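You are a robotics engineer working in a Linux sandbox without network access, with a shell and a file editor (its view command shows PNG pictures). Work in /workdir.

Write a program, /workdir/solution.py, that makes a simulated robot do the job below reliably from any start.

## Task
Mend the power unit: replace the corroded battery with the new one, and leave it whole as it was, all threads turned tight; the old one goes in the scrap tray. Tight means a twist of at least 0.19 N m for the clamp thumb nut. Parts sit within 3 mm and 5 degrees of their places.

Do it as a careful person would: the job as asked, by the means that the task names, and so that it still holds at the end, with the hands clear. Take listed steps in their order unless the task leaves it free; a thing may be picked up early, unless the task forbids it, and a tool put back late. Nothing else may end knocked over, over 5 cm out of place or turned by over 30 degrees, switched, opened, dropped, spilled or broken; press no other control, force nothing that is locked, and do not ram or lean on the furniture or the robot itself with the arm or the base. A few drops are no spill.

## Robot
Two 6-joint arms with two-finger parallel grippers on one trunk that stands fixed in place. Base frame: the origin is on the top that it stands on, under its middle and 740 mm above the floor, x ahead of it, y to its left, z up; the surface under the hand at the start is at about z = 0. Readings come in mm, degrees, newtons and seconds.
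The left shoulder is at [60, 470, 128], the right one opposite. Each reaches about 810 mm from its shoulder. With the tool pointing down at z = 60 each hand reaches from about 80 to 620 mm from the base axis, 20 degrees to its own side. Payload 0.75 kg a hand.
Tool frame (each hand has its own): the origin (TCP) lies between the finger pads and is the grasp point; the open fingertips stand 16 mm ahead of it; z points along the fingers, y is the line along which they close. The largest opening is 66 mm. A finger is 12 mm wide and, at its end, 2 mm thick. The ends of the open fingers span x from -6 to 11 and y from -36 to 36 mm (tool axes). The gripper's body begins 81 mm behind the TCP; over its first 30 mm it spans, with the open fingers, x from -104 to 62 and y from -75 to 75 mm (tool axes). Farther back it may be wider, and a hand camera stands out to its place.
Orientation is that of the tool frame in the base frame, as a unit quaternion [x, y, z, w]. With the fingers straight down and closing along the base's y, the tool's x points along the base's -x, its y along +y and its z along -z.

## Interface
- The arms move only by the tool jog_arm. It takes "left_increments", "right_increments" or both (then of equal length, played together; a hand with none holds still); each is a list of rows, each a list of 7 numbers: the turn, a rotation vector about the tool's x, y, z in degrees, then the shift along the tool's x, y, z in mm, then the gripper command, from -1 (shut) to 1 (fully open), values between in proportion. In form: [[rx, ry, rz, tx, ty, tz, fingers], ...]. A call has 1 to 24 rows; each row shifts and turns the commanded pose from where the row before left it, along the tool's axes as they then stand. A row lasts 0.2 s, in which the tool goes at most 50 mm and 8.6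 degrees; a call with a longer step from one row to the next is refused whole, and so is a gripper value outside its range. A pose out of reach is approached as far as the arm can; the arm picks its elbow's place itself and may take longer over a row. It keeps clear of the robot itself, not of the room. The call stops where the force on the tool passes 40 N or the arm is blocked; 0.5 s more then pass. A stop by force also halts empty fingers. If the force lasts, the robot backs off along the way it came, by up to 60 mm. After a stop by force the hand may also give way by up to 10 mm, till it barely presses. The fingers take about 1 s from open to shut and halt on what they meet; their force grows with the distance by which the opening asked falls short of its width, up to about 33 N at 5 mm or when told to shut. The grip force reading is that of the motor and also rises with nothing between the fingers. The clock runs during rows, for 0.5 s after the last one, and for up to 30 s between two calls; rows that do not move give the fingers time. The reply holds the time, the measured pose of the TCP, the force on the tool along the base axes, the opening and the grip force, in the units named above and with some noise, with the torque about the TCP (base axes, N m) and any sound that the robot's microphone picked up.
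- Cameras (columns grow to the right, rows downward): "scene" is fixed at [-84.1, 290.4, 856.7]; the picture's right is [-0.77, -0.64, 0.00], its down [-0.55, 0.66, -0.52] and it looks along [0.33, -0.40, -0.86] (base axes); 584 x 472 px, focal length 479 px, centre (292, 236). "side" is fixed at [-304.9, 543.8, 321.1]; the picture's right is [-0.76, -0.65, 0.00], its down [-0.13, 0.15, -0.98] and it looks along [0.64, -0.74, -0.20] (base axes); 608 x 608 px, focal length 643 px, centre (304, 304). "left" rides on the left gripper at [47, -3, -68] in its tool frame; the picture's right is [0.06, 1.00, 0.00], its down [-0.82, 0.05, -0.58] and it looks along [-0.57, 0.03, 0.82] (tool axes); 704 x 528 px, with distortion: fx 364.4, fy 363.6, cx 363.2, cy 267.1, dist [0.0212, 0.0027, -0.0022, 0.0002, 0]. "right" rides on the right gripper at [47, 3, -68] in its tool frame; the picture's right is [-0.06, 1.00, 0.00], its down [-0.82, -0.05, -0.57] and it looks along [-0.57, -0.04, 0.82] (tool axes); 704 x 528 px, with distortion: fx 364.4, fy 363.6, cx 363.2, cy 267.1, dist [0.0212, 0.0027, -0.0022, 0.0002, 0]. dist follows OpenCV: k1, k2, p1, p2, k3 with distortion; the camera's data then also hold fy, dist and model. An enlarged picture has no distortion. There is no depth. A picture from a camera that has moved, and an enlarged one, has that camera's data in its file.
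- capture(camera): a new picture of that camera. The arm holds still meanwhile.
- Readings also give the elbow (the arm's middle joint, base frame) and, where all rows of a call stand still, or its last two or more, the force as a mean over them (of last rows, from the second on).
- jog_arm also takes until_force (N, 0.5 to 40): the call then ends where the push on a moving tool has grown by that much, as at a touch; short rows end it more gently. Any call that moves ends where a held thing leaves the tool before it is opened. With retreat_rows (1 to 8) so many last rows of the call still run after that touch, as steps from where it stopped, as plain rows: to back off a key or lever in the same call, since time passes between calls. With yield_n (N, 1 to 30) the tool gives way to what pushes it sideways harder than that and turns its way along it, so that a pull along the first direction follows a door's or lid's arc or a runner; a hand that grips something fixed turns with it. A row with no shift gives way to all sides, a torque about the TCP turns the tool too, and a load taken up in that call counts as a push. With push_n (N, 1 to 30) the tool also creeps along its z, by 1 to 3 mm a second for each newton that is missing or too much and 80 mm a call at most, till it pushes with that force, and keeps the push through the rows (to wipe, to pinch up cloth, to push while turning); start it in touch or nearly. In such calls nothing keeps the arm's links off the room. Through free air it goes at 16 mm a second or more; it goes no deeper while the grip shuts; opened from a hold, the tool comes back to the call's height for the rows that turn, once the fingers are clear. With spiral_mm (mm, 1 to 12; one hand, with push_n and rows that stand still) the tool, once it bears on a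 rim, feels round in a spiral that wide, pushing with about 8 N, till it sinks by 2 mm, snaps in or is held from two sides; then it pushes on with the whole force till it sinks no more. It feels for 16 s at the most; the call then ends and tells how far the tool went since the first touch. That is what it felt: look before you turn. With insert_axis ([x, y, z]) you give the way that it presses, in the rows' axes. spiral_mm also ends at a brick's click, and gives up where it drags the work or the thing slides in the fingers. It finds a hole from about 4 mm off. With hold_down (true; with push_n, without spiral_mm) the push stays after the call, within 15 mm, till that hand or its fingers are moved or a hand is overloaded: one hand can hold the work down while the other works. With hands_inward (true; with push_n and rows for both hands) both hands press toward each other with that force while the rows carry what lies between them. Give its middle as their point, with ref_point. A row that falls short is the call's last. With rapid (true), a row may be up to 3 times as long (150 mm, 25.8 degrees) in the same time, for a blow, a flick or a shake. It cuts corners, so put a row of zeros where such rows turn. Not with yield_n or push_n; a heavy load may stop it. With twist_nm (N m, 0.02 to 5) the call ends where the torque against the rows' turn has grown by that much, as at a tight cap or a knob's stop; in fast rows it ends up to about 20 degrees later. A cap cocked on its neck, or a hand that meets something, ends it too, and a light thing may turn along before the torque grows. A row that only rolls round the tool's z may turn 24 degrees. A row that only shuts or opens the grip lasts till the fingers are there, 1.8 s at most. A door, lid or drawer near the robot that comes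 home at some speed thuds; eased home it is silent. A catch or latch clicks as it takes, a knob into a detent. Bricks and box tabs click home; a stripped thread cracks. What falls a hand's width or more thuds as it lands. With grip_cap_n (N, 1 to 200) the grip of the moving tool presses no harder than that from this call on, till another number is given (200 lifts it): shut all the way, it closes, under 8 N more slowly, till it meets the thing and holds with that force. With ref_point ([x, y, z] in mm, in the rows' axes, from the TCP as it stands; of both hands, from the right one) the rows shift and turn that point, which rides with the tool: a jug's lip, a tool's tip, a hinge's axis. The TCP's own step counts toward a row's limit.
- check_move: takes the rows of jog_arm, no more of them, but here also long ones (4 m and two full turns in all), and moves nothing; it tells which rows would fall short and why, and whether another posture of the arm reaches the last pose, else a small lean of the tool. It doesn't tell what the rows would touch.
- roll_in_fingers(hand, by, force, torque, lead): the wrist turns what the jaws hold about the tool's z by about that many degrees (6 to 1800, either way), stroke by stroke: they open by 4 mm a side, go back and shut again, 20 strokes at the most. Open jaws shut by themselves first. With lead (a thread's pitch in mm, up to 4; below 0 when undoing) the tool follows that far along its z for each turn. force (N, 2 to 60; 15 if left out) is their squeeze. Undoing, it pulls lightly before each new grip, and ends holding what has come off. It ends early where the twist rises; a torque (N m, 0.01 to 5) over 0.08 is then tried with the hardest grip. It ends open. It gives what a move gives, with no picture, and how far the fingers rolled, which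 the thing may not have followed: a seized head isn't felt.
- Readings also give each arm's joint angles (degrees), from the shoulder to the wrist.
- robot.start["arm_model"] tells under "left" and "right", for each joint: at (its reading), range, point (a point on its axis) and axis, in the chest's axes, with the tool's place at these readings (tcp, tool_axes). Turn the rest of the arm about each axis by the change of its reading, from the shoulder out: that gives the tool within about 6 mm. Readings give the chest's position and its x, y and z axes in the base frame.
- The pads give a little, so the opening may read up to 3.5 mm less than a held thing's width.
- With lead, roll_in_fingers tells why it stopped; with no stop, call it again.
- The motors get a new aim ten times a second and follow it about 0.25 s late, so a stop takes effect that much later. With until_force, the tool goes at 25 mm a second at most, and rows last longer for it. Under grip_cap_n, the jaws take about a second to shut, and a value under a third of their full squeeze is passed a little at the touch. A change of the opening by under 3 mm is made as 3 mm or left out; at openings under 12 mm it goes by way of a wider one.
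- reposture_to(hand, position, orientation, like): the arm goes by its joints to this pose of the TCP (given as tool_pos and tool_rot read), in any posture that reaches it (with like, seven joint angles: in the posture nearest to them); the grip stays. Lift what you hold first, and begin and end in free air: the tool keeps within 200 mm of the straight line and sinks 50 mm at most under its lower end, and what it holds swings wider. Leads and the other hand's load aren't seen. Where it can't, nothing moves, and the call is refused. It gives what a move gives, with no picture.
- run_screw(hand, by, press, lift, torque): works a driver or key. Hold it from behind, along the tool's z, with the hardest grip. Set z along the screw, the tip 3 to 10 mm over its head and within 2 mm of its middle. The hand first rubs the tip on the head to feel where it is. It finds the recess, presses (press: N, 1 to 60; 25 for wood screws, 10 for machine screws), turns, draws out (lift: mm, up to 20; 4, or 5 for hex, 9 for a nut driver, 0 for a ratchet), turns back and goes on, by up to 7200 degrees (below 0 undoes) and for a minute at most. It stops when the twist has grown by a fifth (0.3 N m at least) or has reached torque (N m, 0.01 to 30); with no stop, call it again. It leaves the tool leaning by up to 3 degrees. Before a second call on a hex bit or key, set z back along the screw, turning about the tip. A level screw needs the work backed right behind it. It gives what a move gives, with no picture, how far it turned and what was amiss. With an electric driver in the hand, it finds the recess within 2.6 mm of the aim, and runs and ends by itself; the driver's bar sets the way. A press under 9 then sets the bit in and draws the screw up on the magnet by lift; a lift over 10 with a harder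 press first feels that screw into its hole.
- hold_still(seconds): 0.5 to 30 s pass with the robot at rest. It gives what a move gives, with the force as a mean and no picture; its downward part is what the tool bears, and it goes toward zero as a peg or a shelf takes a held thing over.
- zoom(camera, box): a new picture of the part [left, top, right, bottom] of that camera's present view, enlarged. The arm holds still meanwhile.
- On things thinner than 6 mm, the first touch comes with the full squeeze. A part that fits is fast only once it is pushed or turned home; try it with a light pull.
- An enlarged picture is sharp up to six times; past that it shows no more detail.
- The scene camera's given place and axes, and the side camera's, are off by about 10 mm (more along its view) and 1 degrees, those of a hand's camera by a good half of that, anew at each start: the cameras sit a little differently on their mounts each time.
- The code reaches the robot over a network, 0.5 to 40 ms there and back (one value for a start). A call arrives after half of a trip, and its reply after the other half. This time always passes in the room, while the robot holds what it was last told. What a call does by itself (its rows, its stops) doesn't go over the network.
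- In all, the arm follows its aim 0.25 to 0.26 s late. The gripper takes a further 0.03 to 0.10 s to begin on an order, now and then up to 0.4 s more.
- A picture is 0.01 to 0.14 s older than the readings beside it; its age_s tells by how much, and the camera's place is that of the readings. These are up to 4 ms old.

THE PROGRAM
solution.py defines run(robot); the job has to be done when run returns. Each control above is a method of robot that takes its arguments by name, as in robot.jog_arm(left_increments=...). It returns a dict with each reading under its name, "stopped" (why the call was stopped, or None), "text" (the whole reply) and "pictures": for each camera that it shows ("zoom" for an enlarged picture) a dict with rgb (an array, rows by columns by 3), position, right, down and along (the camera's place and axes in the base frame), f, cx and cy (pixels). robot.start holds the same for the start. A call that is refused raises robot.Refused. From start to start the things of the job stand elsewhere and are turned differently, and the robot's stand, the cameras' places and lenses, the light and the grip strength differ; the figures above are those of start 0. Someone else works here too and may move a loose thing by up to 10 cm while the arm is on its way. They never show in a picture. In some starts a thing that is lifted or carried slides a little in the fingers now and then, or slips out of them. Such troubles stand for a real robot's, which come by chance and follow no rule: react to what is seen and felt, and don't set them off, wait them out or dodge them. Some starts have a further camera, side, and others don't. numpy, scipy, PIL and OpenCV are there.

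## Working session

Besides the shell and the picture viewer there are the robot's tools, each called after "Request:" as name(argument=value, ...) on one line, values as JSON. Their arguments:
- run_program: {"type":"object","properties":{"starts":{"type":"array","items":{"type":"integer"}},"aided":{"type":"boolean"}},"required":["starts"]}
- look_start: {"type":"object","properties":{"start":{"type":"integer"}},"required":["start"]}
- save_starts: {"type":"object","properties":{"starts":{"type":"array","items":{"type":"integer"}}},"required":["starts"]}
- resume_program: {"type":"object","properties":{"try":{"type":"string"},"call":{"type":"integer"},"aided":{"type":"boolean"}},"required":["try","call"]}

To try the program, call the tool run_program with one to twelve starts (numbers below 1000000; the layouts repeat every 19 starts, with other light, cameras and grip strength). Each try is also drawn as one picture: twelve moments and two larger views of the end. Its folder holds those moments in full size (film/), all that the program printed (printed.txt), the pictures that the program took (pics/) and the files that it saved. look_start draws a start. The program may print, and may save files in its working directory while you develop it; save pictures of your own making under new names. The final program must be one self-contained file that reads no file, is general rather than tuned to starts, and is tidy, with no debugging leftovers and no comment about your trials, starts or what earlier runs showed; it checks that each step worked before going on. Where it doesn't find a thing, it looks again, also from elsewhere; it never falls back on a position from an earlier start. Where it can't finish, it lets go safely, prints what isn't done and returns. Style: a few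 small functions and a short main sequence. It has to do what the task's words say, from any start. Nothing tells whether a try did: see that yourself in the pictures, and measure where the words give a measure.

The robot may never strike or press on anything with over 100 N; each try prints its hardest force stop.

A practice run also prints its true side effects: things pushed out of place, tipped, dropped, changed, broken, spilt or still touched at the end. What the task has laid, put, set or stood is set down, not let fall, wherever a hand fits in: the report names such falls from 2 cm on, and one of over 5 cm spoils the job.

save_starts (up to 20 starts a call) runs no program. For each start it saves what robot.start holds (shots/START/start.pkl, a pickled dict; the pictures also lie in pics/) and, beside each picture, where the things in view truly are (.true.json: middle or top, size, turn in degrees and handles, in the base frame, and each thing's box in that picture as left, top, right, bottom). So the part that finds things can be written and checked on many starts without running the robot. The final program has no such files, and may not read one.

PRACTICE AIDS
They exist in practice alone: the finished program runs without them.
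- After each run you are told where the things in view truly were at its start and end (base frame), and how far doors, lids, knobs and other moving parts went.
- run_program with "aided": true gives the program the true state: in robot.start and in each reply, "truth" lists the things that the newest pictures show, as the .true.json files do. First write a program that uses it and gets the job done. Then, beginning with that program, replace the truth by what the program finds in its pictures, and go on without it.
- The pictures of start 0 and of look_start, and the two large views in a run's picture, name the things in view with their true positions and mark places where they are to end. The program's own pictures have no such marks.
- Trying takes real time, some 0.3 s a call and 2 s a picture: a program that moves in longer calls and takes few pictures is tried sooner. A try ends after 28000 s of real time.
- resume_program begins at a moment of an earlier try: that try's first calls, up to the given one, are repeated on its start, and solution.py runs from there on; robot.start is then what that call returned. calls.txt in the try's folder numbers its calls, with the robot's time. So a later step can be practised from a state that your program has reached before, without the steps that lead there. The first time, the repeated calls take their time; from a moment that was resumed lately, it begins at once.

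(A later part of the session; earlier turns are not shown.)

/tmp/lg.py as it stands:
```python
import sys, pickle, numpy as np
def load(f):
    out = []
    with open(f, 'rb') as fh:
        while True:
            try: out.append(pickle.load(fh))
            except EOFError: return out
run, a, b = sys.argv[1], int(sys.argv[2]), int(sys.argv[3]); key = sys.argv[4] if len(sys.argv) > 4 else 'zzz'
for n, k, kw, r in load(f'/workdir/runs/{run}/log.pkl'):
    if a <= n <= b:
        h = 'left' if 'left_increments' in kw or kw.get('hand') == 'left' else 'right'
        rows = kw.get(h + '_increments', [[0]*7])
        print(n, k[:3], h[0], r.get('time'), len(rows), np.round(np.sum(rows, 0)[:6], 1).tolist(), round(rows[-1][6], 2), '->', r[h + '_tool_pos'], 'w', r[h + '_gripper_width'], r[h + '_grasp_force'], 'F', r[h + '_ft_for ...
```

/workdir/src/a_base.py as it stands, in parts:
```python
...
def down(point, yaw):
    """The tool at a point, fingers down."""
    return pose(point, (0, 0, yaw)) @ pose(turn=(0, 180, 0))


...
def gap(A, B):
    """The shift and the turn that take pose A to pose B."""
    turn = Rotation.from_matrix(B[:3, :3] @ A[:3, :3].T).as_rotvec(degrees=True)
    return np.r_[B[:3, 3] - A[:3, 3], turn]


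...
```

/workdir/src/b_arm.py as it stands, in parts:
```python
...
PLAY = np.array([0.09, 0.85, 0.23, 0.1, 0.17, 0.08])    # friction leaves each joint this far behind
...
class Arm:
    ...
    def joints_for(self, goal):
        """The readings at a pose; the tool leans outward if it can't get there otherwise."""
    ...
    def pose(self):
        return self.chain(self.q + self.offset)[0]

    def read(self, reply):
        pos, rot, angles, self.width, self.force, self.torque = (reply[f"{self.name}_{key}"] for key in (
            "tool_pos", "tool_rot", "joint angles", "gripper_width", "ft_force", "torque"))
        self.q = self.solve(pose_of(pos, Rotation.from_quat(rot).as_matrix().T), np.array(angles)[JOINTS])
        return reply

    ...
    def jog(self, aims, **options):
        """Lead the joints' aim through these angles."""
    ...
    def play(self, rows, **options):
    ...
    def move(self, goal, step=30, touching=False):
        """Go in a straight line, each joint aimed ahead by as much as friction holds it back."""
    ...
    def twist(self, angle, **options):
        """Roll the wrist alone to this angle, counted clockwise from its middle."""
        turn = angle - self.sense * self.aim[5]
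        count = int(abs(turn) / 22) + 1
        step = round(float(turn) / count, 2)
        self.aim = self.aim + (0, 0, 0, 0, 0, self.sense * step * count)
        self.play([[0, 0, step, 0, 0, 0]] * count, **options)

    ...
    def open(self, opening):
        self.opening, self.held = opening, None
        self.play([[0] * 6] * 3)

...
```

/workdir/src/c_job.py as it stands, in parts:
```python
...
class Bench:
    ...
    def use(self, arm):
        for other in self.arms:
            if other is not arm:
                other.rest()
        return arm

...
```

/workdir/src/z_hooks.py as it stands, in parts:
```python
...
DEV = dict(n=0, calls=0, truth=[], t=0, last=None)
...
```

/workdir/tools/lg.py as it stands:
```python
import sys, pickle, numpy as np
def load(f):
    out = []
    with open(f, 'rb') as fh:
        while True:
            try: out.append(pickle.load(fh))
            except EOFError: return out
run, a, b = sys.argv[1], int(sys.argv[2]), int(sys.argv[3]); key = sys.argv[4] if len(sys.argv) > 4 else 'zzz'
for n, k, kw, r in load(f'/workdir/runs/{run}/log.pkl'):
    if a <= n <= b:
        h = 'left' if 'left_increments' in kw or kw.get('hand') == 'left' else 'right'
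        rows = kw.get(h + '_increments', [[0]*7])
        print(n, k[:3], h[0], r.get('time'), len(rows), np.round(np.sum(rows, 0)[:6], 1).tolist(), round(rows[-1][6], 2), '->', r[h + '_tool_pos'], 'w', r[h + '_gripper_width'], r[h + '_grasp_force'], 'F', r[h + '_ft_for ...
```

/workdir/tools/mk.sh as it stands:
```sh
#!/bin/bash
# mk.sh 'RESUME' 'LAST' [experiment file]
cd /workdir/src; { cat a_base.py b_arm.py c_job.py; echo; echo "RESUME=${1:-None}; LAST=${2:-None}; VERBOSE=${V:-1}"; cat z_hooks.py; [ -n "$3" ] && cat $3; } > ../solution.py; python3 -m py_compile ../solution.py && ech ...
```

```bash
cd /workdir; cut -c1-190 runs/052_start3/printed.txt | sed -n '18,130p'; python3 tools/lg.py 052_start3 394 398 "bar"| cut -c1-260
```

```text
  L011 #27 power uni q0.87 d [-0.3 -1.3 -0.4  0.2  0.5 -0. ] at [ 270.5 -132.3   -0.4    0.3    0.5   -0.6] [ 291 -100   39]y-90t0
  L012 #29 power uni q0.70 d [-0.  -0.4 -0.   0.1 -0.5 -0.2] at [ 270.9 -131.8   -0.     0.1   -0.5   -0.8] [ 291 -100   39]y-90t0
   cal right [-1.1 -0.4  0.5  1.8 -2.   1.1] [ 0.5  0.2  0.1 -0.1 -0.   0. ] res [0.4 0.3 0.5 0.2 0.3 0.2]
   cal left [-0.7  0.1  0.2 -0.4 -1.2 -0.2] [ 1.  -0.9 -0.1 -0.1  0.1  0. ] res [0.4 0.4 1.  0.3 0.2]
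   spot [280   0] [ 268. -378.    0.] 0.93
   spot [ 268. -378.] [ 303. -392.  180.] 0.95
  L013 #34 scrap tra q0.68 d [-6.3 -0.5 -1.6  0.1  0.2 -0.3] at [ 309.3 -391.5   -1.6   -0.3    0.1  179.7] [ 301 -390   15]y-90t0
   spot [280   0] [341. 126.  63.] 0.76
   spot [341. 126.] [393. 123.  57.] 0.8
  L014 #38 new batte q0.50 d [ 0.2  0.4 -0.1 -0.1 -0.1  1. ] at [392.8 123.4  -0.1  -0.   -0.1  58. ] [385 121  28]y-28t0
== fetch call 38 t 73.2 cpu 15
   place new battery [-80.6 191.4   0. ] 0.0 s
  L015 #41 new batte q0.69 d [-0.2  0.4 -1.4  0.1 -0.8  3.4] at [392.4 123.5  -1.4   0.5  -0.8  61.4] [385 121  28]y-28t0
   settle left 6 [ 0.1 -0.8  0.7 -0.  -0.1 -0.2]
  L016 #49 new batte q0.78 d [ 0.6  0.2  0.2  0.2 -0.2 -0. ] at [392.5 124.1  -1.2   0.8  -0.9  61.3] [385 121  28]y-28t0
   settle left 2 [ 0.2  0.6 -0.7 -0.2 -0.2  0.1]
   closed left 42.8 [  -1.1   -0.    46.1 -127.3 -127.3    0. ]
  L017 #55 new batte q0.77 d [-0.2  0.4 -0.5 -0.8 -0.3 -0.2] at [388.3 128.8  -0.8   1.7  -1.3  61.3] [381 125  28]y-28t1
  L018 #59 new batte q0.73 d [-0.3 -0.1 -0.  -0.1  0.3 -0. ] at [190.5  54.2  20.1  -0.9   0.   -1.2] [183  56  49]y-91t1
   lower [ 0.2 -0.5 -0.4 -0.4 -0.4 -0.1] F [0.0, 0.2, 6.2]
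== conn call 67 t 105.1 cpu 16
   place connector [-90.6   1.4   0. ] 0.1 s
  L019 #72 power uni q0.87 d [-0.2  0.3 -0.4  0.3 -0.1  0.1] at [ 270.4 -131.1   -0.4    0.3   -0.1   -0.5] [ 291 -100   39]y-90t0
   settle right 2 [ 0.2 -0.   0.3 -0.2  0.1 -0.1]
  L020 #76 power uni q0.70 d [ 0.  -0.6  0.1  0.   0.  -0. ] at [ 270.5 -131.7   -0.3    0.4   -0.1   -0.5] [ 291 -100   39]y-90t0
   settle right 4 [ 0.6 -0.1 -1.  -0.3  0.3 -0.2]
   closed right 12.8 [   0.6   -0.    28.1  127.3 -127.3   -0. ]
    #82 jog_arm  ['heard: pop']
  L021 #84 connector q0.69 d [ 0.2 -0.   1.2 -0.4 -0.4  0.1] at [ 300.8 -130.8   79.    -1.     0.3   -0.4] [ 293 -129   92]y-90t1
  L022 #88 connector q0.79 d [-0.   0.1 -1.1 -0.2  0.   0. ] at [ 179.5 -127.5   17.8    0.5   -0.4   -0.8] [ 172 -127   30]y-90t1
   lower [-0.2 -0.8  1.1  0.   0.2 -0.2] F [-0.1, 0.0, 7.8]
== nut0 call 94 t 138.0 cpu 17
   place thumb nut [ -50.5 -128.3    0. ] 0.1 s
  L023 #98 power uni q0.92 d [ 0.4  0.2 -0.  -0.1  0.  -0.1] at [ 270.9 -131.5   -0.3    0.2   -0.1   -0.6] [ 291 -100   39]y-90t0
   settle right 3 [ 0.4 -0.1 -1.3 -0.2  0.2  0.1]
  L024 #103 power uni q0.92 d [-0.4  0.3  0.1 -0.  -0.   0.1] at [ 270.5 -131.2   -0.2    0.2   -0.1   -0.5] [ 291 -100   39]y-90t0
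   settle right 6 [ 0.1 -0.3  0.2 -0.1 -0.3 -0.1]
    tw #113 -165 [ 271.5 -198.8   92.2] 23.6 -0.01 [(-90.0, 69.0), (-121.0, 70.0)] [([59.0, 69.0], 0)]
    tw #119 -165 [ 270.  -199.9   88.8] 22.8 -0.03 [(-90.0, 69.0), (-146.0, 71.0)] [([59.0, 69.0], 0)]
    tw #123 -165 [ 269.5 -200.1   89.8] 22.8 -0.06 [(-90.0, 69.0), (-179.0, 72.0)] [([59.0, 69.0], 0)]
    tw #127 -165 [ 269.4 -200.2   90.2] 22.8 -0.02 [(-90.0, 69.0), (145.0, 73.0)] [([59.0, 69.0], 0)]
    tw #134 -165 [ 271.4 -198.6   94.4] 22.8 0.01 [(-90.0, 69.0), (111.0, 73.0)] [([59.0, 69.0], 0)]
    tw #140 -165 [ 270.7 -199.5   92.1] 22.8 -0.03 [(-90.0, 69.0), (74.0, 74.0)] [([59.0, 69.0], 0)]
   gives False [3.5, 3.6, -0.6]
    tw #148 -165 [ 270.4 -199.4   96. ] 22.8 0.03 [(-90.0, 69.0), (39.0, 75.0)] [([59.0, 69.0], 0)]
   gives True [-0.1, 0.8, -3.9]
  L025 #155 thumb nut q0.59 d [ 0.5  0.2  0.   0.   0.  -0. ] at [ 266.  -205.    94.8    2.2    0.7 -144. ] [263 -62  75]y-90t0 [ 259 -204  101]y39t3
  L026 #158 thumb nut q0.29 d [-0.5  0.5  0.   0.  -0.   0. ] at [ 219.7 -260.5   15.9   -0.     0.    -0.6] [263 -62  75]y-90t0 [ 214 -259   22]y-87t2
   lower [-0.8  0.5  0.7 -0.   0.  -0.1] F [0.7, -1.2, 8.0]
== nut1 call 164 t 248.3 cpu 19
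   place thumb nut [-90.5  91.2   0. ] 0.1 s
  L027 #168 power uni q0.83 d [ 0.4 -0.2  0.4 -0.   0.1 -0. ] at [ 270.8 -131.4    0.2    0.2   -0.    -0.5] [ 291 -100   39]y-90t0
   settle right 5 [ 0.4  0.  -0.7 -0.3  0.3 -0.5]
  L028 #175 power uni q0.85 d [-0.1  0.3 -0.2  0.   0.   0.1] at [ 270.7 -131.1    0.     0.2   -0.    -0.4] [ 291 -100   39]y-90t0
   settle right 5 [-0.1  0.4  2.5  0.3 -0.2  0.1]
    tw #189 -165 [271.4 -64.   88.2] 22.8 -0.03 [(-134.0, 70.0), (-88.0, 0.0)] [([59.0, 69.0], 0)]
    tw #195 -165 [272.  -63.4  90.7] 22.8 0.01 [(-167.0, 71.0), (-88.0, 0.0)] [([59.0, 69.0], 0)]
    tw #199 -165 [272.7 -62.6  91.2] 22.8 -0.01 [(157.0, 72.0), (-88.0, 0.0)] [([59.0, 69.0], 0)]
    tw #203 -165 [273.  -62.5  92. ] 22.8 0.02 [(121.0, 72.0), (-88.0, 0.0)] [([59.0, 69.0], 0)]
    tw #210 -165 [270.9 -64.6  95. ] 22.8 -0.01 [(83.0, 73.0), (-88.0, 0.0)] [([59.0, 69.0], 0)]
    tw #214 -165 [271.3 -64.1  95.9] 22.8 -0.01 [(46.0, 74.0), (-88.0, 0.0)] [([59.0, 69.0], 0)]
   gives False [3.3, 5.6, -0.6]
    tw #221 -165 [271.  -64.2  98. ] 22.8 0.03 [(12.0, 75.0), (-88.0, 0.0)] [([59.0, 69.0], 0)]
   gives True [3.2, 2.6, -2.1]
  L029 #226 thumb nut q0.56 d [-1.5  0.   0.  -0.   0.  -0. ] at [ 268.4  -67.8  104.3    2.6    0.7 -134.6] [259 -67 108]y11t3 [ 212 -257    6]y-88t0
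  L030 #229 thumb nut q0.36 d [-0.2 -1.5  0.   0.  -0.   0. ] at [180.1 -35.7  19.1   0.8  -0.4  -0.7] [171 -34  22]y-125t1 [ 212 -257    6]y-88t0
   lower [-1.5 -0.5  2.5  0.1  0.3  0.1] F [-2.2, -2.0, 13.1]
== bar call 236 t 362.6 cpu 20
   place clamp bar [-150.7    1.1    0. ] 0.2 s
  L031 #240 power uni q0.92 d [-0.4 -0.3 -0.5 -0.  -0.  -0.1] at [ 270.3 -131.4   -0.5    0.2   -0.1   -0.5] [ 291 -100   39]y-90t0
   settle right 5 [ 0.6  0.6  0.3  0.   0.1 -0.1]
  L032 #247 power uni q0.90 d [ 0.1 -0.1  0.7  0.1  0.2  0.1] at [ 270.4 -131.5    0.2    0.3    0.1   -0.4] [ 291 -100   39]y-90t0
   settle right 2 [ 0.4 -0.1 -0.3  0.1 -0.   0.3]
   closed right 16.8 [  -0.5    0.    17.5  127.3 -127.3   -0. ]
  L033 #253 clamp bar q0.91 d [-0.1 -1.2  0.3 -0.5 -0.  -0.3] at [ 269.6 -132.9   75.8   -1.2    0.8   -0.5] [ 262 -131   81]y-90t1
  L034 #257 clamp bar q0.92 d [-0.   0.3  0.3 -0.4  0.  -0. ] at [ 116.9 -127.7   16.6    0.2   -0.2   -0.5] [ 109 -127   21]y-90t1
   lower [ 0.8 -1.1  1.2 -0.2  0.2 -0. ] F [0.8, -3.6, 8.8]
== old call 263 t 391.5 cpu 21
  L035 #267 power uni q0.90 d [ 0.2  0.  -0.4 -0.  -0.3 -0.1] at [ 270.6 -131.5   -0.2    0.2   -0.1   -0.5] [ 291 -100   39]y-90t0
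   settle right 2 [-0.1  0.5 -1.  -0.1 -0.1  0. ]
  L036 #271 power uni q0.81 d [ 0.1  0.8  0.2 -0.1  0.2  0.1] at [ 270.7 -130.7    0.     0.1    0.1   -0.4] [ 291 -100   39]y-90t0
   settle right 9 [-0.4  0.1  0.2 -0.2  0.   0.1]
   closed right 42.8 [  -0.5    0.    47.4  127.3 -127.3   -0. ]
  L037 #284 old batte q0.61 d [ 0.  -0.4 -0.5  1.3 -0.3 -0.1] at [ 268.5 -133.1   15.4   -0.2    0.8   -0.5] [ 262 -132   44]y-90t1
  L038 #289 old batte q0.58 d [ 0.1 -0.7 -3.2 -1.5 -0.1  0.1] at [ 308.6 -389.2   15.7   -0.8   -3.1  179.1] [ 304 -389   44]y90t2
   lower [-0.1 -0.   0.9 -0.1 -0.1  0.2] F [-1.0, -1.9, 6.6]
== NEW call 296 t 431.4 cpu 23
  L039 #301 new batte q0.16 d [ 6.5  4.   1.7  0.3  0.1 -0.3] at [197.1  63.2   1.7   0.3   0.1  -0.9] [188 113  28]y-90t0
trouble: the new battery is not where it was thought to be
   spot [190.5  59.2] [197.5 111.2  -3. ] 0.8
  L040 #304 new batte q0.79 d [-2.1 -0.8 -0.4 -0.3  0.3  1.5] at [195.4 110.6  -0.4  -0.3   0.3  -1.5] [188 113  28]y-90t0
   place new battery [-100.7  200.7    0. ] 0.0 s
  L041 #307 new batte q0.47 d [-1.3  1.2 -0.9  0.3 -0.2  0.6] at [194.1 111.8  -1.4   0.    0.2  -0.9] [188 113  28]y-90t0
   settle left 2 [-0.1 -0.9 -1.2 -0.2  0.1  0.2]
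  L042 #311 new batte q0.74 d [ 0.5  0.5  0.7  0.4 -0.1 -0.1] at [194.5 112.3  -0.7   0.4   0.   -1. ] [188 113  28]y-90t0
   settle left 1 [-0.  -0.1 -0.4  0.   0.1  0.1]
   closed left 42.8 [  -0.1   -0.    46.6 -127.3 -127.3    0. ]
  L043 #316 new batte q0.71 d [-0.6  1.9 -0.4 -0.7 -0.1  0.1] at [191.9 118.9   0.4   1.5   0.4  -1. ] [186 120  29]y-90t2
  L044 #320 new batte q0.64 d [ 0.1 -0.  -0.  -0.  -0.1  0. ] at [169.2  65.2  16.7  -0.1  -0.2  -0.3] [162  67  45]y-90t0
   lower [ 0.2 -0.6 -0.7 -0.2 -0.   0.2] F [0.6, -4.8, 7.5]
  L045 #332 new batte q0.74 d [ 3.9 -0.6  0.7  0.1 -1.2  0. ] at [174.2  68.7   0.7   0.1  -1.2  -0.2] [163  68  28]y-90t0
   settle right 3 [ 0.5 -0.5 -0.6  0.2  0.2 -0. ]
  L046 #337 new batte q0.69 d [-0.   0.4  0.5  0.3 -0.2 -0. ] at [174.1  69.1   1.2   0.4  -1.4  -0.2] [163  68  28]y-90t0
   settle right 4 [ 0.2 -0.  -2.6 -0.3 -0.  -0.1]
   closed right 42.8 [  -0.3    0.    45.5  127.3 -127.3   -0. ]
  L047 #345 new batte q0.64 d [ 0.2  0.7 -0.8  1.3 -0.1 -0. ] at [173.3  69.6   9.5   0.8  -1.3  -0.4] [162  68  37]y-90t0
  L048 #349 new batte q0.70 d [ 0.1 -1.2  0.7 -1.2  0.1  0.2] at [ 270.7 -130.3   55.     0.4   -0.4   -0.3] [ 262 -129   83]y-90t1
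  L049 #349 power uni q0.93 d [-0.2 -0.8  0.1  0.1  0.2  0. ] at [ 270.4 -131.5    0.1    0.2    0.2   -0.4] [ 291 -100   39]y-90t0
   settle right 1 [-0.9 -0.2 -0.5 -0.1 -0.   0. ]
  L050 #351 power uni q0.81 d [ 0.   0.3  0.   0.  -0.1  0. ] at [ 270.5 -131.2    0.1    0.2    0.1   -0.4] [ 291 -100   39]y-90t0
   settle right 1 [-0.1 -0.  -0.2  0.2  0.2  0.1]
dipped False [ 1.4 -1.2  6.8 -0.2  0.4 -0. ]
   lower [ 1.7  0.1 -0.1  0.  -0.2  0. ] F [-1.9, -2.5, 11.5]
394 jog r 541.6 4 [0.1, -0.6, 0.1, -2.1, -0.6, -7.3] -1.0 -> [118.8, -134.2, 23.8] w 16.8 32.8 F [-0.5, 1.2, -3.9] T -0.03  [([112.0, -131.0, 8.0], 0)]
395 jog r 542.7 3 [0.0, 0.0, 0.0, 1.0, -0.1, -8.3] -1.0 -> [119.4, -135.6, 31.9] w 16.8 32.5 F [-0.2, 1.5, -3.5] T 0.01  [([113.0, -132.0, 16.0], 0)]
397 jog r 544.4 5 [0.2, 0.1, 0.5, 3.8, -2.5, -82.3] -1.0 -> [120.3, -136.6, 117.1] w 16.8 33.3 F [0.4, 0.0, -3.3] T 0.02  [([113.0, -133.0, 101.0], 0)]
398 jog r 546.7 5 [-1.4, 0.9, 0.1, 3.7, -147.5, 5.3] -1.0 -> [265.8, -133.3, 121.4] w 0.0 25.6 F [0.4, 0.3, 0.1] T 0.0 stopped in row 5 (right hand): the held thing left the tool; [([196.0, -129.0, 9.0], 90)]
```

```bash
cd /workdir/src && cat > x3.py <<'EOF'
def experiment(bench):
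    np.set_printoptions(precision=2, suppress=True, linewidth=220, sign=' ', floatmode='fixed')
    bench.use(bench.arms[0]); arm = bench.arms[0]; out = {}
    arm.move(down((220, -100, 200), 0)); arm.move(down((220, -100, 150), 0))
    base = arm.aim.copy(); A = np.array([0.3, 2, 0.7, 0.4, 0.6, 0.3]); L = []
    for s in np.r_[np.linspace(0, 1, 5), np.linspace(1, -1, 21), np.linspace(-1, 1, 21)]:
        arm.jog([base + s * A]); L.append((arm.aim - base, arm.q - base, arm.force))
    out['loop'] = L
    rng = np.random.default_rng(0)
    for name, rows, cycles, hi, lo in (('a', 2, 11, 1.8, 0.4), ('b', 1, 22, 2.5, 0.3), ('c', 3, 7, 1.6, 0.5), ('d', 1, 12, 2.5, 0.5)):
        R = []
        for k in range(6):
            goal = base + rng.uniform(-1, 1, 6) * A * (1, 0.7, 1, 1, 1, 1)
            aims = [goal + PLAY * a * (-1) ** (i + k) for i, a in enumerate(np.linspace(hi, lo, cycles)) for _ in range(rows)] + [goal]
            arm.jog(aims); R.append(arm.q - arm.aim)
        R = np.array(R); print(name, 'mean', R.mean(0), 'sd', R.std(0)); out[name] = R
        p = arm.pose; arm.twist(-165); a = gap(p, arm.pose)[:3]; arm.twist(165); b = gap(p, arm.pose)[:3]; arm.twist(arm.sense * base[5]); print('  creep', a, b, gap(p, arm.pose)[:3], arm.q - arm.aim)
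    pickle.dump(out, open('id.pkl', 'wb'))
EOF
cd .. && tools/mk.sh None None x3.py
```

```text
built
```

Request:
run_program(starts=[1,2,3,4], aided=true)

```text
start 1: the program ran to its end; ended at 181 s after 86 calls; force stops 0; side effects: none; picture: runs/053_start1/film.png
truly, at the start (base frame, mm): new battery middle [435.0, 88.0, 28.0], turned 110.0 degrees; battery clamp bar middle [263.0, -80.0, 64.0], turned -90.0 degrees; clamp thumb nut middle [263.0, -12.0, 75.0], turned -90.0 degrees; clamp thumb nut middle [263.0, -148.0, 75.0], turned -90.0 degrees; battery connector middle [292.0, -80.0, 72.0], turned -90.0 degrees; corroded battery middle [263.0, -80.0, 35.0], turned -90.0 degrees; scrap tray top [301.0, -340.0, 4.0], turned -90.0 degrees; lock power unit middle [291.0, -50.0, 39.0], turned -90.0 degrees; scrap tray middle [301.0, -340.0, 15.0], turned -90.0 degrees; leaflet middle [643.0, -8.0, 133.0], turned -89.0 degrees
truly, at the end (base frame, mm): new battery middle [435.0, 88.0, 28.0], turned 110.0 degrees; battery clamp bar middle [263.0, -80.0, 64.0], turned -90.0 degrees; clamp thumb nut middle [263.0, -12.0, 75.0], turned -90.0 degrees; clamp thumb nut middle [263.0, -148.0, 75.0], turned -90.0 degrees; battery connector middle [292.0, -80.0, 72.0], turned -90.0 degrees; corroded battery middle [263.0, -80.0, 35.0], turned -90.0 degrees; scrap tray top [301.0, -340.0, 4.0], turned -90.0 degrees; lock power unit middle [291.0, -50.0, 39.0], turned -90.0 degrees; scrap tray middle [301.0, -340.0, 15.0], turned -90.0 degrees; leaflet middle [643.0, -8.0, 133.0], turned -89.0 degrees
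a mean [ 0.38  0.52  0.85  0.14 -0.77  0.14] sd [ 0.10  0.11  0.18  0.04  0.17  0.16]
  creep [ 0.40 -0.00 -0.50] [-0.80 -0.60 -1.00] [-0.90  0.30 -0.70] [ 0.40  0.55  0.88  0.09 -0.97  0.66]
b mean [ 0.37  0.42  1.13  0.19 -0.94  0.22] sd [ 0.12  0.22  0.18  0.10  0.14  0.18]
  creep [ 0.70  0.70  0.30] [ 0.40  1.20  0.50] [-0.00  0.70  0.80] [ 0.44  0.33  0.94  0.05 -0.66  1.08]
c mean [ 0.46  0.63  0.86  0.11 -0.83  0.29] sd [ 0.09  0.12  0.22  0.09  0.26  0.21]
  creep [-0.50 -1.80  0.50] [ 0.00 -1.50  1.00] [ 0.00 -1.10  0.80] [ 0.43  0.57  1.01  0.04 -1.04  0.90]
d mean [ 0.32  0.68  0.75  0.16 -0.72  0.15] sd [ 0.06  0.10  0.23  0.07  0.16  0.11]
  creep [ 0.80  0.60  0.50] [ 1.30  1.20  1.10] [ 1.50  0.70  1.30] [ 0.31  0.60  1.02  0.07 -0.88  0.97]

start 2: the program ran to its end; ended at 185 s after 86 calls; force stops 0; side effects: none; picture: runs/053_start2/film.png
truly, at the start (base frame, mm): new battery middle [262.0, 190.0, 28.0], turned 36.0 degrees; battery clamp bar middle [213.0, -80.0, 64.0], turned -90.0 degrees; clamp thumb nut middle [213.0, -12.0, 75.0], turned -90.0 degrees; clamp thumb nut middle [213.0, -148.0, 75.0], turned -90.0 degrees; battery connector middle [242.0, -80.0, 72.0], turned -90.0 degrees; corroded battery middle [213.0, -80.0, 35.0], turned -90.0 degrees; scrap tray top [251.0, -340.0, 4.0], turned -90.0 degrees; lock power unit middle [241.0, -50.0, 39.0], turned -90.0 degrees; leaflet middle [567.0, 17.0, 133.0], turned -85.0 degrees; scrap tray middle [251.0, -340.0, 15.0], turned -90.0 degrees; product box middle [646.0, -570.0, 30.0], turned -93.0 degrees
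truly, at the end (base frame, mm): new battery middle [262.0, 190.0, 28.0], turned 36.0 degrees; battery clamp bar middle [213.0, -80.0, 64.0], turned -90.0 degrees; clamp thumb nut middle [213.0, -12.0, 75.0], turned -90.0 degrees; clamp thumb nut middle [213.0, -148.0, 75.0], turned -90.0 degrees; battery connector middle [242.0, -80.0, 72.0], turned -90.0 degrees; corroded battery middle [213.0, -80.0, 35.0], turned -90.0 degrees; scrap tray top [251.0, -340.0, 4.0], turned -90.0 degrees; lock power unit middle [241.0, -50.0, 39.0], turned -90.0 degrees; scrap tray middle [251.0, -340.0, 15.0], turned -90.0 degrees; leaflet middle [567.0, 17.0, 133.0], turned -85.0 degrees; terminal block middle [586.0, 530.0, 8.0], turned -83.0 degrees
a mean [ 0.28  0.58  0.18 -0.33 -0.16  0.24] sd [ 0.07  0.09  0.11  0.04  0.11  0.05]
  creep [-0.20  0.10  0.20] [ 0.20  0.40  0.50] [ 0.00  0.10  0.60] [ 0.23  0.41  0.09 -0.21 -0.04  1.03]
b mean [ 0.34  0.58  0.17 -0.33 -0.10  0.32] sd [ 0.04  0.16  0.11  0.08  0.05  0.09]
  creep [-0.30 -0.10  0.00] [-0.20 -0.20  0.40] [ 0.10 -0.10  0.50] [ 0.25  0.55 -0.05 -0.21 -0.01  0.98]
c mean [ 0.26  0.68  0.21 -0.29 -0.12  0.24] sd [ 0.07  0.09  0.10  0.05  0.01  0.17]
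  creep [ 0.20  0.20  0.50] [ 0.30  0.50  1.10] [ 0.60  0.80  1.10] [ 0.33  0.62  0.08 -0.42 -0.10  0.93]
d mean [ 0.32  0.63  0.06 -0.32 -0.05  0.35] sd [ 0.08  0.13  0.09  0.10  0.16  0.09]
  creep [ 0.50  0.50  0.10] [ 0.70  0.20 -0.20] [ 0.20 -0.00 -0.10] [ 0.31  0.46  0.19 -0.25 -0.17  0.95]

start 3: the program ran to its end; ended at 183 s after 86 calls; force stops 0; side effects: none; picture: runs/053_start3/film.png
truly, at the start (base frame, mm): new battery middle [385.0, 121.0, 28.0], turned -28.0 degrees; battery clamp bar middle [263.0, -130.0, 64.0], turned -90.0 degrees; clamp thumb nut middle [263.0, -62.0, 75.0], turned -90.0 degrees; clamp thumb nut middle [263.0, -198.0, 75.0], turned -90.0 degrees; battery connector middle [292.0, -130.0, 72.0], turned -90.0 degrees; corroded battery middle [263.0, -130.0, 35.0], turned -90.0 degrees; scrap tray top [301.0, -390.0, 4.0], turned -90.0 degrees; lock power unit middle [291.0, -100.0, 39.0], turned -90.0 degrees; leaflet middle [586.0, -113.0, 133.0], turned -100.0 degrees; scrap tray middle [301.0, -390.0, 15.0], turned -90.0 degrees
truly, at the end (base frame, mm): new battery middle [385.0, 121.0, 28.0], turned -28.0 degrees; battery clamp bar middle [263.0, -130.0, 64.0], turned -90.0 degrees; clamp thumb nut middle [263.0, -62.0, 75.0], turned -90.0 degrees; clamp thumb nut middle [263.0, -198.0, 75.0], turned -90.0 degrees; battery connector middle [292.0, -130.0, 72.0], turned -90.0 degrees; corroded battery middle [263.0, -130.0, 35.0], turned -90.0 degrees; lock power unit middle [291.0, -100.0, 39.0], turned -90.0 degrees; scrap tray middle [301.0, -390.0, 15.0], turned -90.0 degrees; leaflet middle [586.0, -113.0, 133.0], turned -100.0 degrees
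a mean [-0.04  0.47  0.82 -0.13 -0.61  0.06] sd [ 0.08  0.14  0.14  0.04  0.12  0.09]
  creep [ 0.50 -0.20  0.10] [ 0.50 -0.30  0.00] [ 0.50 -0.20  0.20] [-0.01  0.55  0.73 -0.10 -0.68  0.62]
b mean [-0.04  0.48  0.87 -0.13 -0.61  0.17] sd [ 0.07  0.17  0.16  0.09  0.16  0.12]
  creep [-0.30  1.20  0.30] [-0.30  1.60  0.20] [-0.30  1.60 -0.50] [ 0.00  0.31  0.88 -0.04 -1.03  0.66]
c mean [-0.00  0.58  0.85 -0.18 -0.72  0.10] sd [ 0.11  0.14  0.22  0.08  0.18  0.22]
  creep [ 0.30  0.20  0.40] [-0.40  0.10  0.30] [ 0.10  0.20  0.40] [ 0.01  0.58  0.91 -0.22 -0.97  0.76]
d mean [-0.05  0.65  0.75 -0.13 -0.65  0.06] sd [ 0.03  0.21  0.14  0.08  0.10  0.08]
  creep [ 0.30 -0.10  0.50] [ 0.00  0.20  0.50] [-0.60  0.90 -0.10] [-0.02  0.38  0.83 -0.01 -0.92  0.40]

start 4: the program ran to its end; ended at 180 s after 86 calls; force stops 0; side effects: none; picture: runs/053_start4/film.png
truly, at the start (base frame, mm): new battery middle [397.0, 210.0, 28.0], turned -33.0 degrees; battery clamp bar middle [263.0, -30.0, 64.0], turned -90.0 degrees; clamp thumb nut middle [263.0, 38.0, 75.0], turned -90.0 degrees; clamp thumb nut middle [263.0, -98.0, 75.0], turned -90.0 degrees; battery connector middle [292.0, -30.0, 72.0], turned -90.0 degrees; corroded battery middle [263.0, -30.0, 35.0], turned -90.0 degrees; scrap tray top [301.0, -290.0, 4.0], turned -90.0 degrees; lock power unit middle [291.0, 0.0, 39.0], turned -90.0 degrees; scrap tray middle [301.0, -290.0, 15.0], turned -90.0 degrees; leaflet middle [597.0, -112.0, 133.0], turned -94.0 degrees
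truly, at the end (base frame, mm): new battery middle [397.0, 210.0, 28.0], turned -33.0 degrees; battery clamp bar middle [263.0, -30.0, 64.0], turned -90.0 degrees; clamp thumb nut middle [263.0, 38.0, 75.0], turned -90.0 degrees; clamp thumb nut middle [263.0, -98.0, 75.0], turned -90.0 degrees; battery connector middle [292.0, -30.0, 72.0], turned -90.0 degrees; corroded battery middle [263.0, -30.0, 35.0], turned -90.0 degrees; scrap tray top [301.0, -290.0, 4.0], turned -90.0 degrees; lock power unit middle [291.0, 0.0, 39.0], turned -90.0 degrees; scrap tray middle [301.0, -290.0, 15.0], turned -90.0 degrees; leaflet middle [597.0, -112.0, 133.0], turned -94.0 degrees
a mean [ 0.20  0.17  0.58  0.08 -0.27  0.03] sd [ 0.08  0.09  0.04  0.11  0.07  0.10]
  creep [-0.10  0.20  0.30] [ 0.40  0.30  0.60] [ 0.40  0.70  0.70] [ 0.17  0.08  0.45  0.05 -0.25  0.90]
b mean [ 0.15  0.10  0.52  0.11 -0.21 -0.07] sd [ 0.06  0.21  0.10  0.03  0.14  0.10]
  creep [ 1.50  0.40  0.10] [ 1.20  0.50 -0.10] [ 1.00  0.10 -0.10] [ 0.13 -0.12  0.47  0.09 -0.13  0.66]
c mean [ 0.11  0.21  0.46  0.10 -0.22 -0.04] sd [ 0.04  0.12  0.09  0.08  0.17  0.08]
  creep [-0.20 -0.40 -0.10] [-0.70 -0.70 -0.00] [-0.50 -0.70  0.10] [ 0.15  0.10  0.38 -0.00 -0.13  0.75]
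d mean [ 0.13  0.29  0.33  0.08 -0.11 -0.07] sd [ 0.05  0.15  0.07  0.08  0.08  0.12]
  creep [-0.20 -0.20 -0.10] [-0.40 -0.20 -0.10] [-0.30 -0.20 -0.00] [ 0.12  0.23  0.42  0.07 -0.20  0.44]
```

```bash
cd /workdir; python3 - <<'EOF'
import pickle, numpy as np
np.set_printoptions(precision=2, suppress=True, linewidth=220, sign=' ', floatmode='fixed')
for s in (1,4):
    d=pickle.load(open(f'runs/053_start{s}/id.pkl','rb'))
    for a,q,f in d['loop']: print(a[1].round(2), q, ' lag', q-a, np.array(f))
    print()
EOF
```

```text
0.0 [ 0.04 -0.29 -0.05 -0.10 -0.02  0.13]  lag [ 0.04 -0.29 -0.05 -0.10 -0.02  0.13] [ 1.00  1.60  2.40]
0.5 [ 0.06  0.11  0.34  0.15 -0.20  0.10]  lag [-0.01 -0.39  0.16  0.05 -0.35  0.03] [ 1.20  0.50  2.70]
1.0 [ 0.13  0.31  0.91  0.35 -0.27  0.13]  lag [-0.02 -0.69  0.56  0.15 -0.57 -0.02] [ 0.90 -0.20  2.30]
1.5 [ 0.35  0.98  1.09  0.40 -0.35  0.45]  lag [ 0.13 -0.52  0.57  0.10 -0.80  0.23] [ 0.30 -1.60  1.20]
2.0 [ 0.57  1.43  1.13  0.40 -0.23  0.55]  lag [ 0.27 -0.57  0.43 -0.00 -0.83  0.25] [ 1.10  1.40  1.90]
2.0 [ 0.59  1.40  1.23  0.40 -0.30  0.57]  lag [ 0.29 -0.60  0.53  0.00 -0.90  0.27] [-0.20 -0.30  0.80]
1.8 [ 0.62  1.60  1.11  0.33  0.10  0.62]  lag [ 0.35 -0.20  0.48 -0.03 -0.44  0.35] [-0.40 -1.40  1.10]
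1.6 [ 0.65  1.55  1.21  0.27 -0.11  0.77]  lag [ 0.41 -0.05  0.65 -0.05 -0.59  0.53] [-0.90  0.40  1.90]
1.4 [ 0.62  1.55  1.23  0.27 -0.13  0.63]  lag [ 0.41  0.15  0.74 -0.01 -0.55  0.42] [ 0.50  1.20  1.10]
1.2 [ 0.64  1.56  1.20  0.31 -0.21  0.64]  lag [ 0.46  0.36  0.78  0.07 -0.57  0.46] [-0.20 -0.90 -0.60]
1.0 [ 0.65  1.49  1.28  0.30 -0.48  0.65]  lag [ 0.50  0.49  0.93  0.10 -0.78  0.50] [ 0.80 -0.50 -0.30]
0.8 [ 0.65  1.51  1.27  0.30 -0.49  0.66]  lag [ 0.53  0.71  0.99  0.14 -0.73  0.54] [-0.60 -1.10 -0.60]
0.6 [ 0.61  1.53  0.89  0.34 -0.23  0.61]  lag [ 0.52  0.93  0.68  0.22 -0.41  0.52] [-0.60 -2.70 -1.90]
0.4 [ 0.58  1.59  0.82  0.36 -0.58  0.57]  lag [ 0.52  1.19  0.68  0.28 -0.70  0.51] [ 1.70  3.80  0.30]
0.2 [ 0.52  1.58  0.81  0.36 -0.57  0.51]  lag [ 0.49  1.38  0.74  0.32 -0.63  0.48] [ 0.60  0.90 -1.20]
0.0 [ 0.46  1.46  0.93  0.40 -0.67 -0.02]  lag [ 0.46  1.46  0.93  0.40 -0.67 -0.02] [ 1.10  1.90 -1.00]
-0.2 [ 0.48  1.41  0.84  0.17 -0.88 -0.05]  lag [ 0.51  1.61  0.91  0.21 -0.82 -0.02] [ 1.70  4.50 -0.80]
-0.4 [ 0.47  1.33  0.82  0.16 -0.77 -0.07]  lag [ 0.53  1.73  0.96  0.24 -0.65 -0.01] [ 0.90  0.60 -2.30]
-0.6 [ 0.47  0.99  0.79 -0.07 -0.74 -0.01]  lag [ 0.56  1.59  1.00  0.05 -0.56  0.08] [ 0.50  2.90 -0.50]
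-0.8 [ 0.44  0.92  0.78 -0.02 -0.78 -0.05]  lag [ 0.56  1.72  1.06  0.14 -0.54  0.07] [ 0.10  0.40 -2.40]
-1.0 [ 0.30  0.76  0.76  0.07 -0.81 -0.21]  lag [ 0.45  1.76  1.11  0.27 -0.51 -0.06] [-1.50 -0.60 -2.50]
-1.2 [ 0.35  0.52  0.57 -0.07 -0.93 -0.13]  lag [ 0.53  1.72  0.99  0.17 -0.57  0.05] [ 0.50  1.20 -0.70]
-1.4 [ 0.33  0.36  0.38 -0.04 -0.94 -0.05]  lag [ 0.54  1.76  0.87  0.24 -0.52  0.16] [-0.50 -0.90 -2.80]
-1.6 [ 0.20 -0.03  0.32 -0.12 -0.90 -0.28]  lag [ 0.44  1.57  0.88  0.20 -0.42 -0.04] [ 0.10  1.10 -2.30]
-1.8 [ 0.16 -0.17  0.32 -0.18 -0.91 -0.18]  lag [ 0.43  1.63  0.95  0.18 -0.37  0.09] [ 0.80  2.30 -2.30]
-2.0 [ 0.19 -0.17  0.11 -0.19 -0.96 -0.15]  lag [ 0.49  1.83  0.81  0.21 -0.36  0.15] [-0.90 -0.80 -2.40]
-2.0 [ 0.17 -0.21  0.09 -0.14 -1.00 -0.30]  lag [ 0.47  1.79  0.79  0.26 -0.40 -0.00] [-0.20  0.90 -2.10]
-1.8 [ 0.20 -0.33  0.08 -0.22 -1.28 -0.25]  lag [ 0.47  1.47  0.71  0.14 -0.74  0.02] [ 1.10  0.60 -1.30]
-1.6 [ 0.17 -0.38  0.11 -0.18 -1.37 -0.17]  lag [ 0.41  1.22  0.67  0.14 -0.89  0.07] [ 1.60  4.30 -0.30]
-1.4 [ 0.17 -0.40  0.14 -0.18 -1.37 -0.18]  lag [ 0.38  1.00  0.63  0.10 -0.95  0.03] [ 1.00  3.90  1.50]
-1.2 [ 0.16 -0.38  0.14 -0.07 -1.34 -0.22]  lag [ 0.34  0.82  0.56  0.17 -0.98 -0.04] [ 1.10  3.90  0.30]
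-1.0 [ 0.27 -0.34  0.13 -0.12 -1.28 -0.09]  lag [ 0.42  0.66  0.48  0.08 -0.98  0.06] [ 0.80  1.70  0.90]
-0.8 [ 0.27 -0.42  0.33 -0.16 -1.28 -0.08]  lag [ 0.39  0.38  0.61 -0.00 -1.04  0.04] [-0.20 -0.90  0.00]
-0.6 [ 0.23 -0.42  0.32 -0.05 -1.23 -0.15]  lag [ 0.32  0.18  0.53  0.07 -1.05 -0.06] [ 1.00  2.20  1.30]
-0.4 [ 0.23 -0.49  0.46  0.21 -1.32 -0.20]  lag [ 0.29 -0.09  0.60  0.29 -1.20 -0.14] [ 0.60  0.70  0.60]
-0.2 [ 0.30 -0.36  0.44  0.13 -0.97 -0.12]  lag [ 0.33 -0.16  0.51  0.17 -0.91 -0.09] [-0.30  1.70  2.30]
0.0 [ 0.29 -0.41  0.55  0.13 -1.03 -0.12]  lag [ 0.29 -0.41  0.55  0.13 -1.03 -0.12] [ 0.20  1.60  1.50]
0.2 [ 0.26 -0.36  1.00  0.21 -1.11 -0.17]  lag [ 0.23 -0.56  0.93  0.17 -1.17 -0.20] [ 1.20  0.50  2.00]
0.4 [ 0.30 -0.26  0.99  0.16 -1.10 -0.12]  lag [ 0.24 -0.66  0.85  0.08 -1.22 -0.18] [ 0.70  1.10  2.50]
0.6 [ 0.33  0.12  1.18  0.30 -1.12 -0.01]  lag [ 0.24 -0.48  0.97  0.18 -1.30 -0.10] [-1.00 -1.80  0.90]
0.8 [ 0.32  0.36  1.00  0.32 -0.93 -0.02]  lag [ 0.20 -0.44  0.72  0.16 -1.17 -0.14] [ 0.50 -0.60  1.50]
1.0 [ 0.39  0.67  1.22  0.43 -0.53  0.02]  lag [ 0.24 -0.33  0.87  0.23 -0.83 -0.13] [-0.20 -3.00 -0.70]
1.2 [ 0.38  0.74  1.14  0.44 -0.27  0.01]  lag [ 0.20 -0.46  0.72  0.20 -0.63 -0.17] [ 0.00  1.40  1.60]
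1.4 [ 0.45  1.27  1.04  0.37 -0.23  0.10]  lag [ 0.24 -0.13  0.55  0.09 -0.65 -0.11] [-1.30 -3.40 -1.00]
1.6 [ 0.45  1.27  1.06  0.37 -0.25  0.10]  lag [ 0.21 -0.33  0.50  0.05 -0.73 -0.14] [ 0.80  0.80  1.50]
1.8 [ 0.48  1.31  1.16  0.33 -0.28  0.14]  lag [ 0.21 -0.49  0.53 -0.03 -0.82 -0.13] [ 0.30  0.10  0.90]
2.0 [ 0.55  1.54  1.19  0.35 -0.29  0.31]  lag [ 0.25 -0.46  0.49 -0.05 -0.89  0.01] [ 0.00  1.20  1.30]

0.0 [ 0.09 -0.86  0.48 -0.10 -0.27  0.20]  lag [ 0.09 -0.86  0.48 -0.10 -0.27  0.20] [ 1.60  1.20  1.00]
0.5 [ 0.23 -0.39  0.54 -0.07 -0.28  0.33]  lag [ 0.16 -0.89  0.36 -0.17 -0.43  0.25] [ 0.10 -0.30  1.60]
1.0 [ 0.38  0.02  0.63 -0.03 -0.27  0.35]  lag [ 0.23 -0.98  0.28 -0.23 -0.57  0.20] [ 0.80  0.10  1.70]
1.5 [ 0.36  0.77  0.68  0.25  0.04  0.27]  lag [ 0.13 -0.73  0.15 -0.05 -0.41  0.04] [-1.30 -1.90  0.00]
2.0 [ 0.33  1.14  0.81  0.40  0.09  0.21]  lag [ 0.03 -0.86  0.11 -0.00 -0.51 -0.09] [ 0.20  0.60  1.10]
2.0 [ 0.36  1.20  0.81  0.35  0.14  0.25]  lag [ 0.06 -0.80  0.11 -0.05 -0.46 -0.05] [ 0.90 -0.20  1.00]
1.8 [ 0.40  1.33  0.83  0.28  0.46  0.31]  lag [ 0.13 -0.47  0.20 -0.08 -0.08  0.04] [-1.60 -2.70  0.30]
1.6 [ 0.36  1.29  0.89  0.48  0.27  0.22]  lag [ 0.12 -0.31  0.33  0.16 -0.21 -0.02] [ 0.90  1.70  1.50]
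1.4 [ 0.40  1.36  0.82  0.43  0.38  0.26]  lag [ 0.19 -0.04  0.33  0.15 -0.04  0.05] [ 0.60  0.00  0.10]
1.2 [ 0.36  1.30  0.90  0.48  0.25  0.22]  lag [ 0.18  0.10  0.48  0.24 -0.11  0.04] [ 1.30  1.40  0.50]
1.0 [ 0.39  1.34  0.84  0.48  0.27  0.25]  lag [ 0.24  0.34  0.49  0.28 -0.03  0.10] [-1.30 -2.50 -1.10]
0.8 [ 0.38  1.36  0.79  0.48  0.30  0.24]  lag [ 0.26  0.56  0.51  0.32  0.06  0.12] [ 0.60  0.90 -0.50]
0.6 [ 0.35  1.34  0.80  0.31  0.12  0.24]  lag [ 0.26  0.74  0.59  0.19 -0.06  0.15] [-0.10  1.70 -0.70]
0.4 [ 0.27  1.28  0.82  0.35  0.05  0.16]  lag [ 0.21  0.88  0.68  0.27 -0.07  0.10] [-0.90 -2.30 -3.00]
0.2 [ 0.28  1.31  0.74  0.24  0.06  0.20]  lag [ 0.25  1.11  0.67  0.20  0.00  0.17] [-0.30 -0.70 -2.50]
0.0 [ 0.13  1.27  0.64  0.22 -0.06  0.05]  lag [ 0.13  1.27  0.64  0.22 -0.06  0.05] [ 0.60  3.10 -0.60]
-0.2 [ 0.10  1.22  0.51  0.15 -0.03  0.03]  lag [ 0.13  1.42  0.58  0.19  0.03  0.06] [-0.30 -0.70 -3.80]
-0.4 [ 0.10  0.94  0.48  0.03 -0.02 -0.05]  lag [ 0.16  1.34  0.62  0.11  0.10  0.01] [ 0.50  1.10 -2.40]
-0.6 [ 0.10  0.75  0.51  0.01 -0.11 -0.04]  lag [ 0.19  1.35  0.72  0.13  0.07  0.05] [ 0.60  1.10 -2.70]
-0.8 [ 0.03  0.35  0.45  0.07 -0.37 -0.13]  lag [ 0.15  1.15  0.73  0.23 -0.13 -0.01] [ 0.70  1.80 -1.40]
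-1.0 [ 0.00  0.34  0.26  0.16 -0.39 -0.18]  lag [ 0.15  1.34  0.61  0.36 -0.09 -0.03] [-0.30  0.70 -3.20]
-1.2 [ 0.04  0.24  0.24 -0.16 -0.40 -0.18]  lag [ 0.22  1.44  0.66  0.08 -0.04 -0.00] [ 1.60  0.90 -2.20]
-1.4 [ 0.04  0.18  0.03 -0.22 -0.29 -0.17]  lag [ 0.25  1.58  0.52  0.06  0.13  0.04] [-0.20  0.90 -2.50]
-1.6 [ 0.00 -0.35  0.16 -0.16 -0.60 -0.22]  lag [ 0.24  1.25  0.72  0.16 -0.12  0.02] [ 0.40  1.40 -1.60]
-1.8 [ 0.01 -0.28 -0.17 -0.22 -0.49 -0.20]  lag [ 0.28  1.52  0.46  0.14  0.05  0.07] [-0.60 -0.30 -3.80]
-2.0 [-0.05 -0.44 -0.21 -0.28 -0.45 -0.25]  lag [ 0.25  1.56  0.49  0.12  0.15  0.05] [-0.30  1.20 -2.80]
-2.0 [-0.06 -0.58 -0.21 -0.19 -0.52 -0.28]  lag [ 0.24  1.42  0.49  0.21  0.08  0.02] [ 0.50  1.40 -2.20]
-1.8 [-0.09 -0.64 -0.22 -0.21 -0.70 -0.30]  lag [ 0.18  1.16  0.41  0.15 -0.16 -0.03] [ 0.40  3.80 -0.80]
-1.6 [-0.09 -0.65 -0.25 -0.21 -0.67 -0.30]  lag [ 0.15  0.95  0.31  0.11 -0.19 -0.06] [ 0.30  2.00 -0.60]
-1.4 [-0.10 -0.70 -0.19 -0.20 -0.67 -0.32]  lag [ 0.11  0.70  0.30  0.08 -0.25 -0.11] [-0.50  1.30 -0.80]
-1.2 [-0.07 -0.66 -0.25 -0.25 -0.54 -0.28]  lag [ 0.11  0.54  0.17 -0.01 -0.18 -0.10] [ 1.20  2.80  0.40]
-1.0 [-0.09 -0.71 -0.18 -0.10 -0.62 -0.33]  lag [ 0.06  0.29  0.17  0.10 -0.32 -0.18] [-0.10  0.20 -0.70]
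-0.8 [-0.08 -0.68 -0.15 -0.04 -0.54 -0.34]  lag [ 0.04  0.12  0.13  0.12 -0.30 -0.22] [ 1.80  3.20  1.20]
-0.6 [ 0.04 -0.68 -0.11 -0.13 -0.36 -0.20]  lag [ 0.13 -0.08  0.10 -0.01 -0.18 -0.11] [ 0.10  0.10 -0.10]
-0.4 [ 0.12 -0.70  0.02 -0.18 -0.36 -0.11]  lag [ 0.18 -0.30  0.16 -0.10 -0.24 -0.05] [ 0.50  2.60  1.60]
-0.2 [ 0.16 -0.71  0.30  0.05 -0.29 -0.11]  lag [ 0.19 -0.51  0.37  0.09 -0.23 -0.08] [-1.60 -3.70  0.00]
0.0 [ 0.12 -0.69  0.27  0.12 -0.13 -0.17]  lag [ 0.12 -0.69  0.27  0.12 -0.13 -0.17] [-1.10 -0.30  1.60]
0.2 [ 0.13 -0.57  0.32  0.07 -0.20 -0.15]  lag [ 0.10 -0.77  0.25  0.03 -0.26 -0.18] [ 0.60 -0.40  0.80]
0.4 [ 0.13 -0.53  0.37  0.13 -0.13 -0.16]  lag [ 0.07 -0.93  0.23  0.05 -0.25 -0.22] [ 0.30  1.90  3.10]
0.6 [ 0.16 -0.37  0.50  0.10 -0.06 -0.12]  lag [ 0.07 -0.97  0.29 -0.02 -0.24 -0.21] [ 1.40  0.60  1.50]
0.8 [ 0.19 -0.01  0.62  0.09  0.07 -0.09]  lag [ 0.07 -0.81  0.34 -0.07 -0.17 -0.21] [ 0.00 -2.50  1.40]
1.0 [ 0.17  0.09  0.63  0.15  0.11 -0.13]  lag [ 0.02 -0.91  0.28 -0.05 -0.19 -0.28] [-0.50  0.20  2.80]
1.2 [ 0.24  0.26  0.70  0.06  0.08  0.31]  lag [ 0.06 -0.94  0.28 -0.18 -0.28  0.13] [ 0.40 -1.10  2.40]
1.4 [ 0.26  0.41  0.94  0.08 -0.06  0.21]  lag [ 0.05 -0.99  0.45 -0.20 -0.48 -0.00] [ 0.60 -0.30  1.70]
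1.6 [ 0.37  0.75  0.88  0.06  0.03  0.32]  lag [ 0.13 -0.85  0.32 -0.26 -0.45  0.08] [-0.30 -1.40  0.60]
1.8 [ 0.33  1.17  0.96  0.22  0.33  0.36]  lag [ 0.06 -0.63  0.33 -0.14 -0.21  0.09] [-1.70 -3.60 -1.00]
2.0 [ 0.40  1.16  1.00  0.22  0.31  0.32]  lag [ 0.10 -0.84  0.30 -0.18 -0.29  0.02] [ 0.50  0.80  2.20]
```

```bash
cd /workdir/src && cat > x3.py <<'EOF'
def experiment(bench):
    np.set_printoptions(precision=2, suppress=True, linewidth=220, sign=' ', floatmode='fixed')
    bench.use(bench.arms[0]); arm = bench.arms[0]; out = []
    arm.move(down((220, -100, 200), 0)); arm.play([[0] * 6] * 20)
    def note(tag): out.append((tag, DEV['t'], arm.q - arm.aim, arm.pose[:3, 3], DEV['reply']['right_joint angles'])); print('%-6s' % tag, DEV['t'], arm.q - arm.aim, arm.pose[:3, 3])
    pts = [(220, -100, 140), (220, -100, 200), (220, -160, 200), (220, -100, 200)]
    for mode, n in (('rows', 2), ('hold', 2), ('rows', 12)):
        for p in pts:
            goal = arm.joints_for(down(p, 0)); a0 = arm.aim.copy()
            arm.jog([a0 + (goal - a0) * (k + 1) / n for k in range(n)]); note('move%d' % n)
            if mode == 'hold':
                for k in range(3): arm.read(arm.robot.hold_still(seconds=1)); note('hold')
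            for k in range(6): arm.play([[0] * 6]); note('row')
            arm.play([[0] * 6] * 15); note('15rows')
    pickle.dump(out, open('id.pkl', 'wb'))
EOF
cd .. && tools/mk.sh None None x3.py
```

```text
built
```

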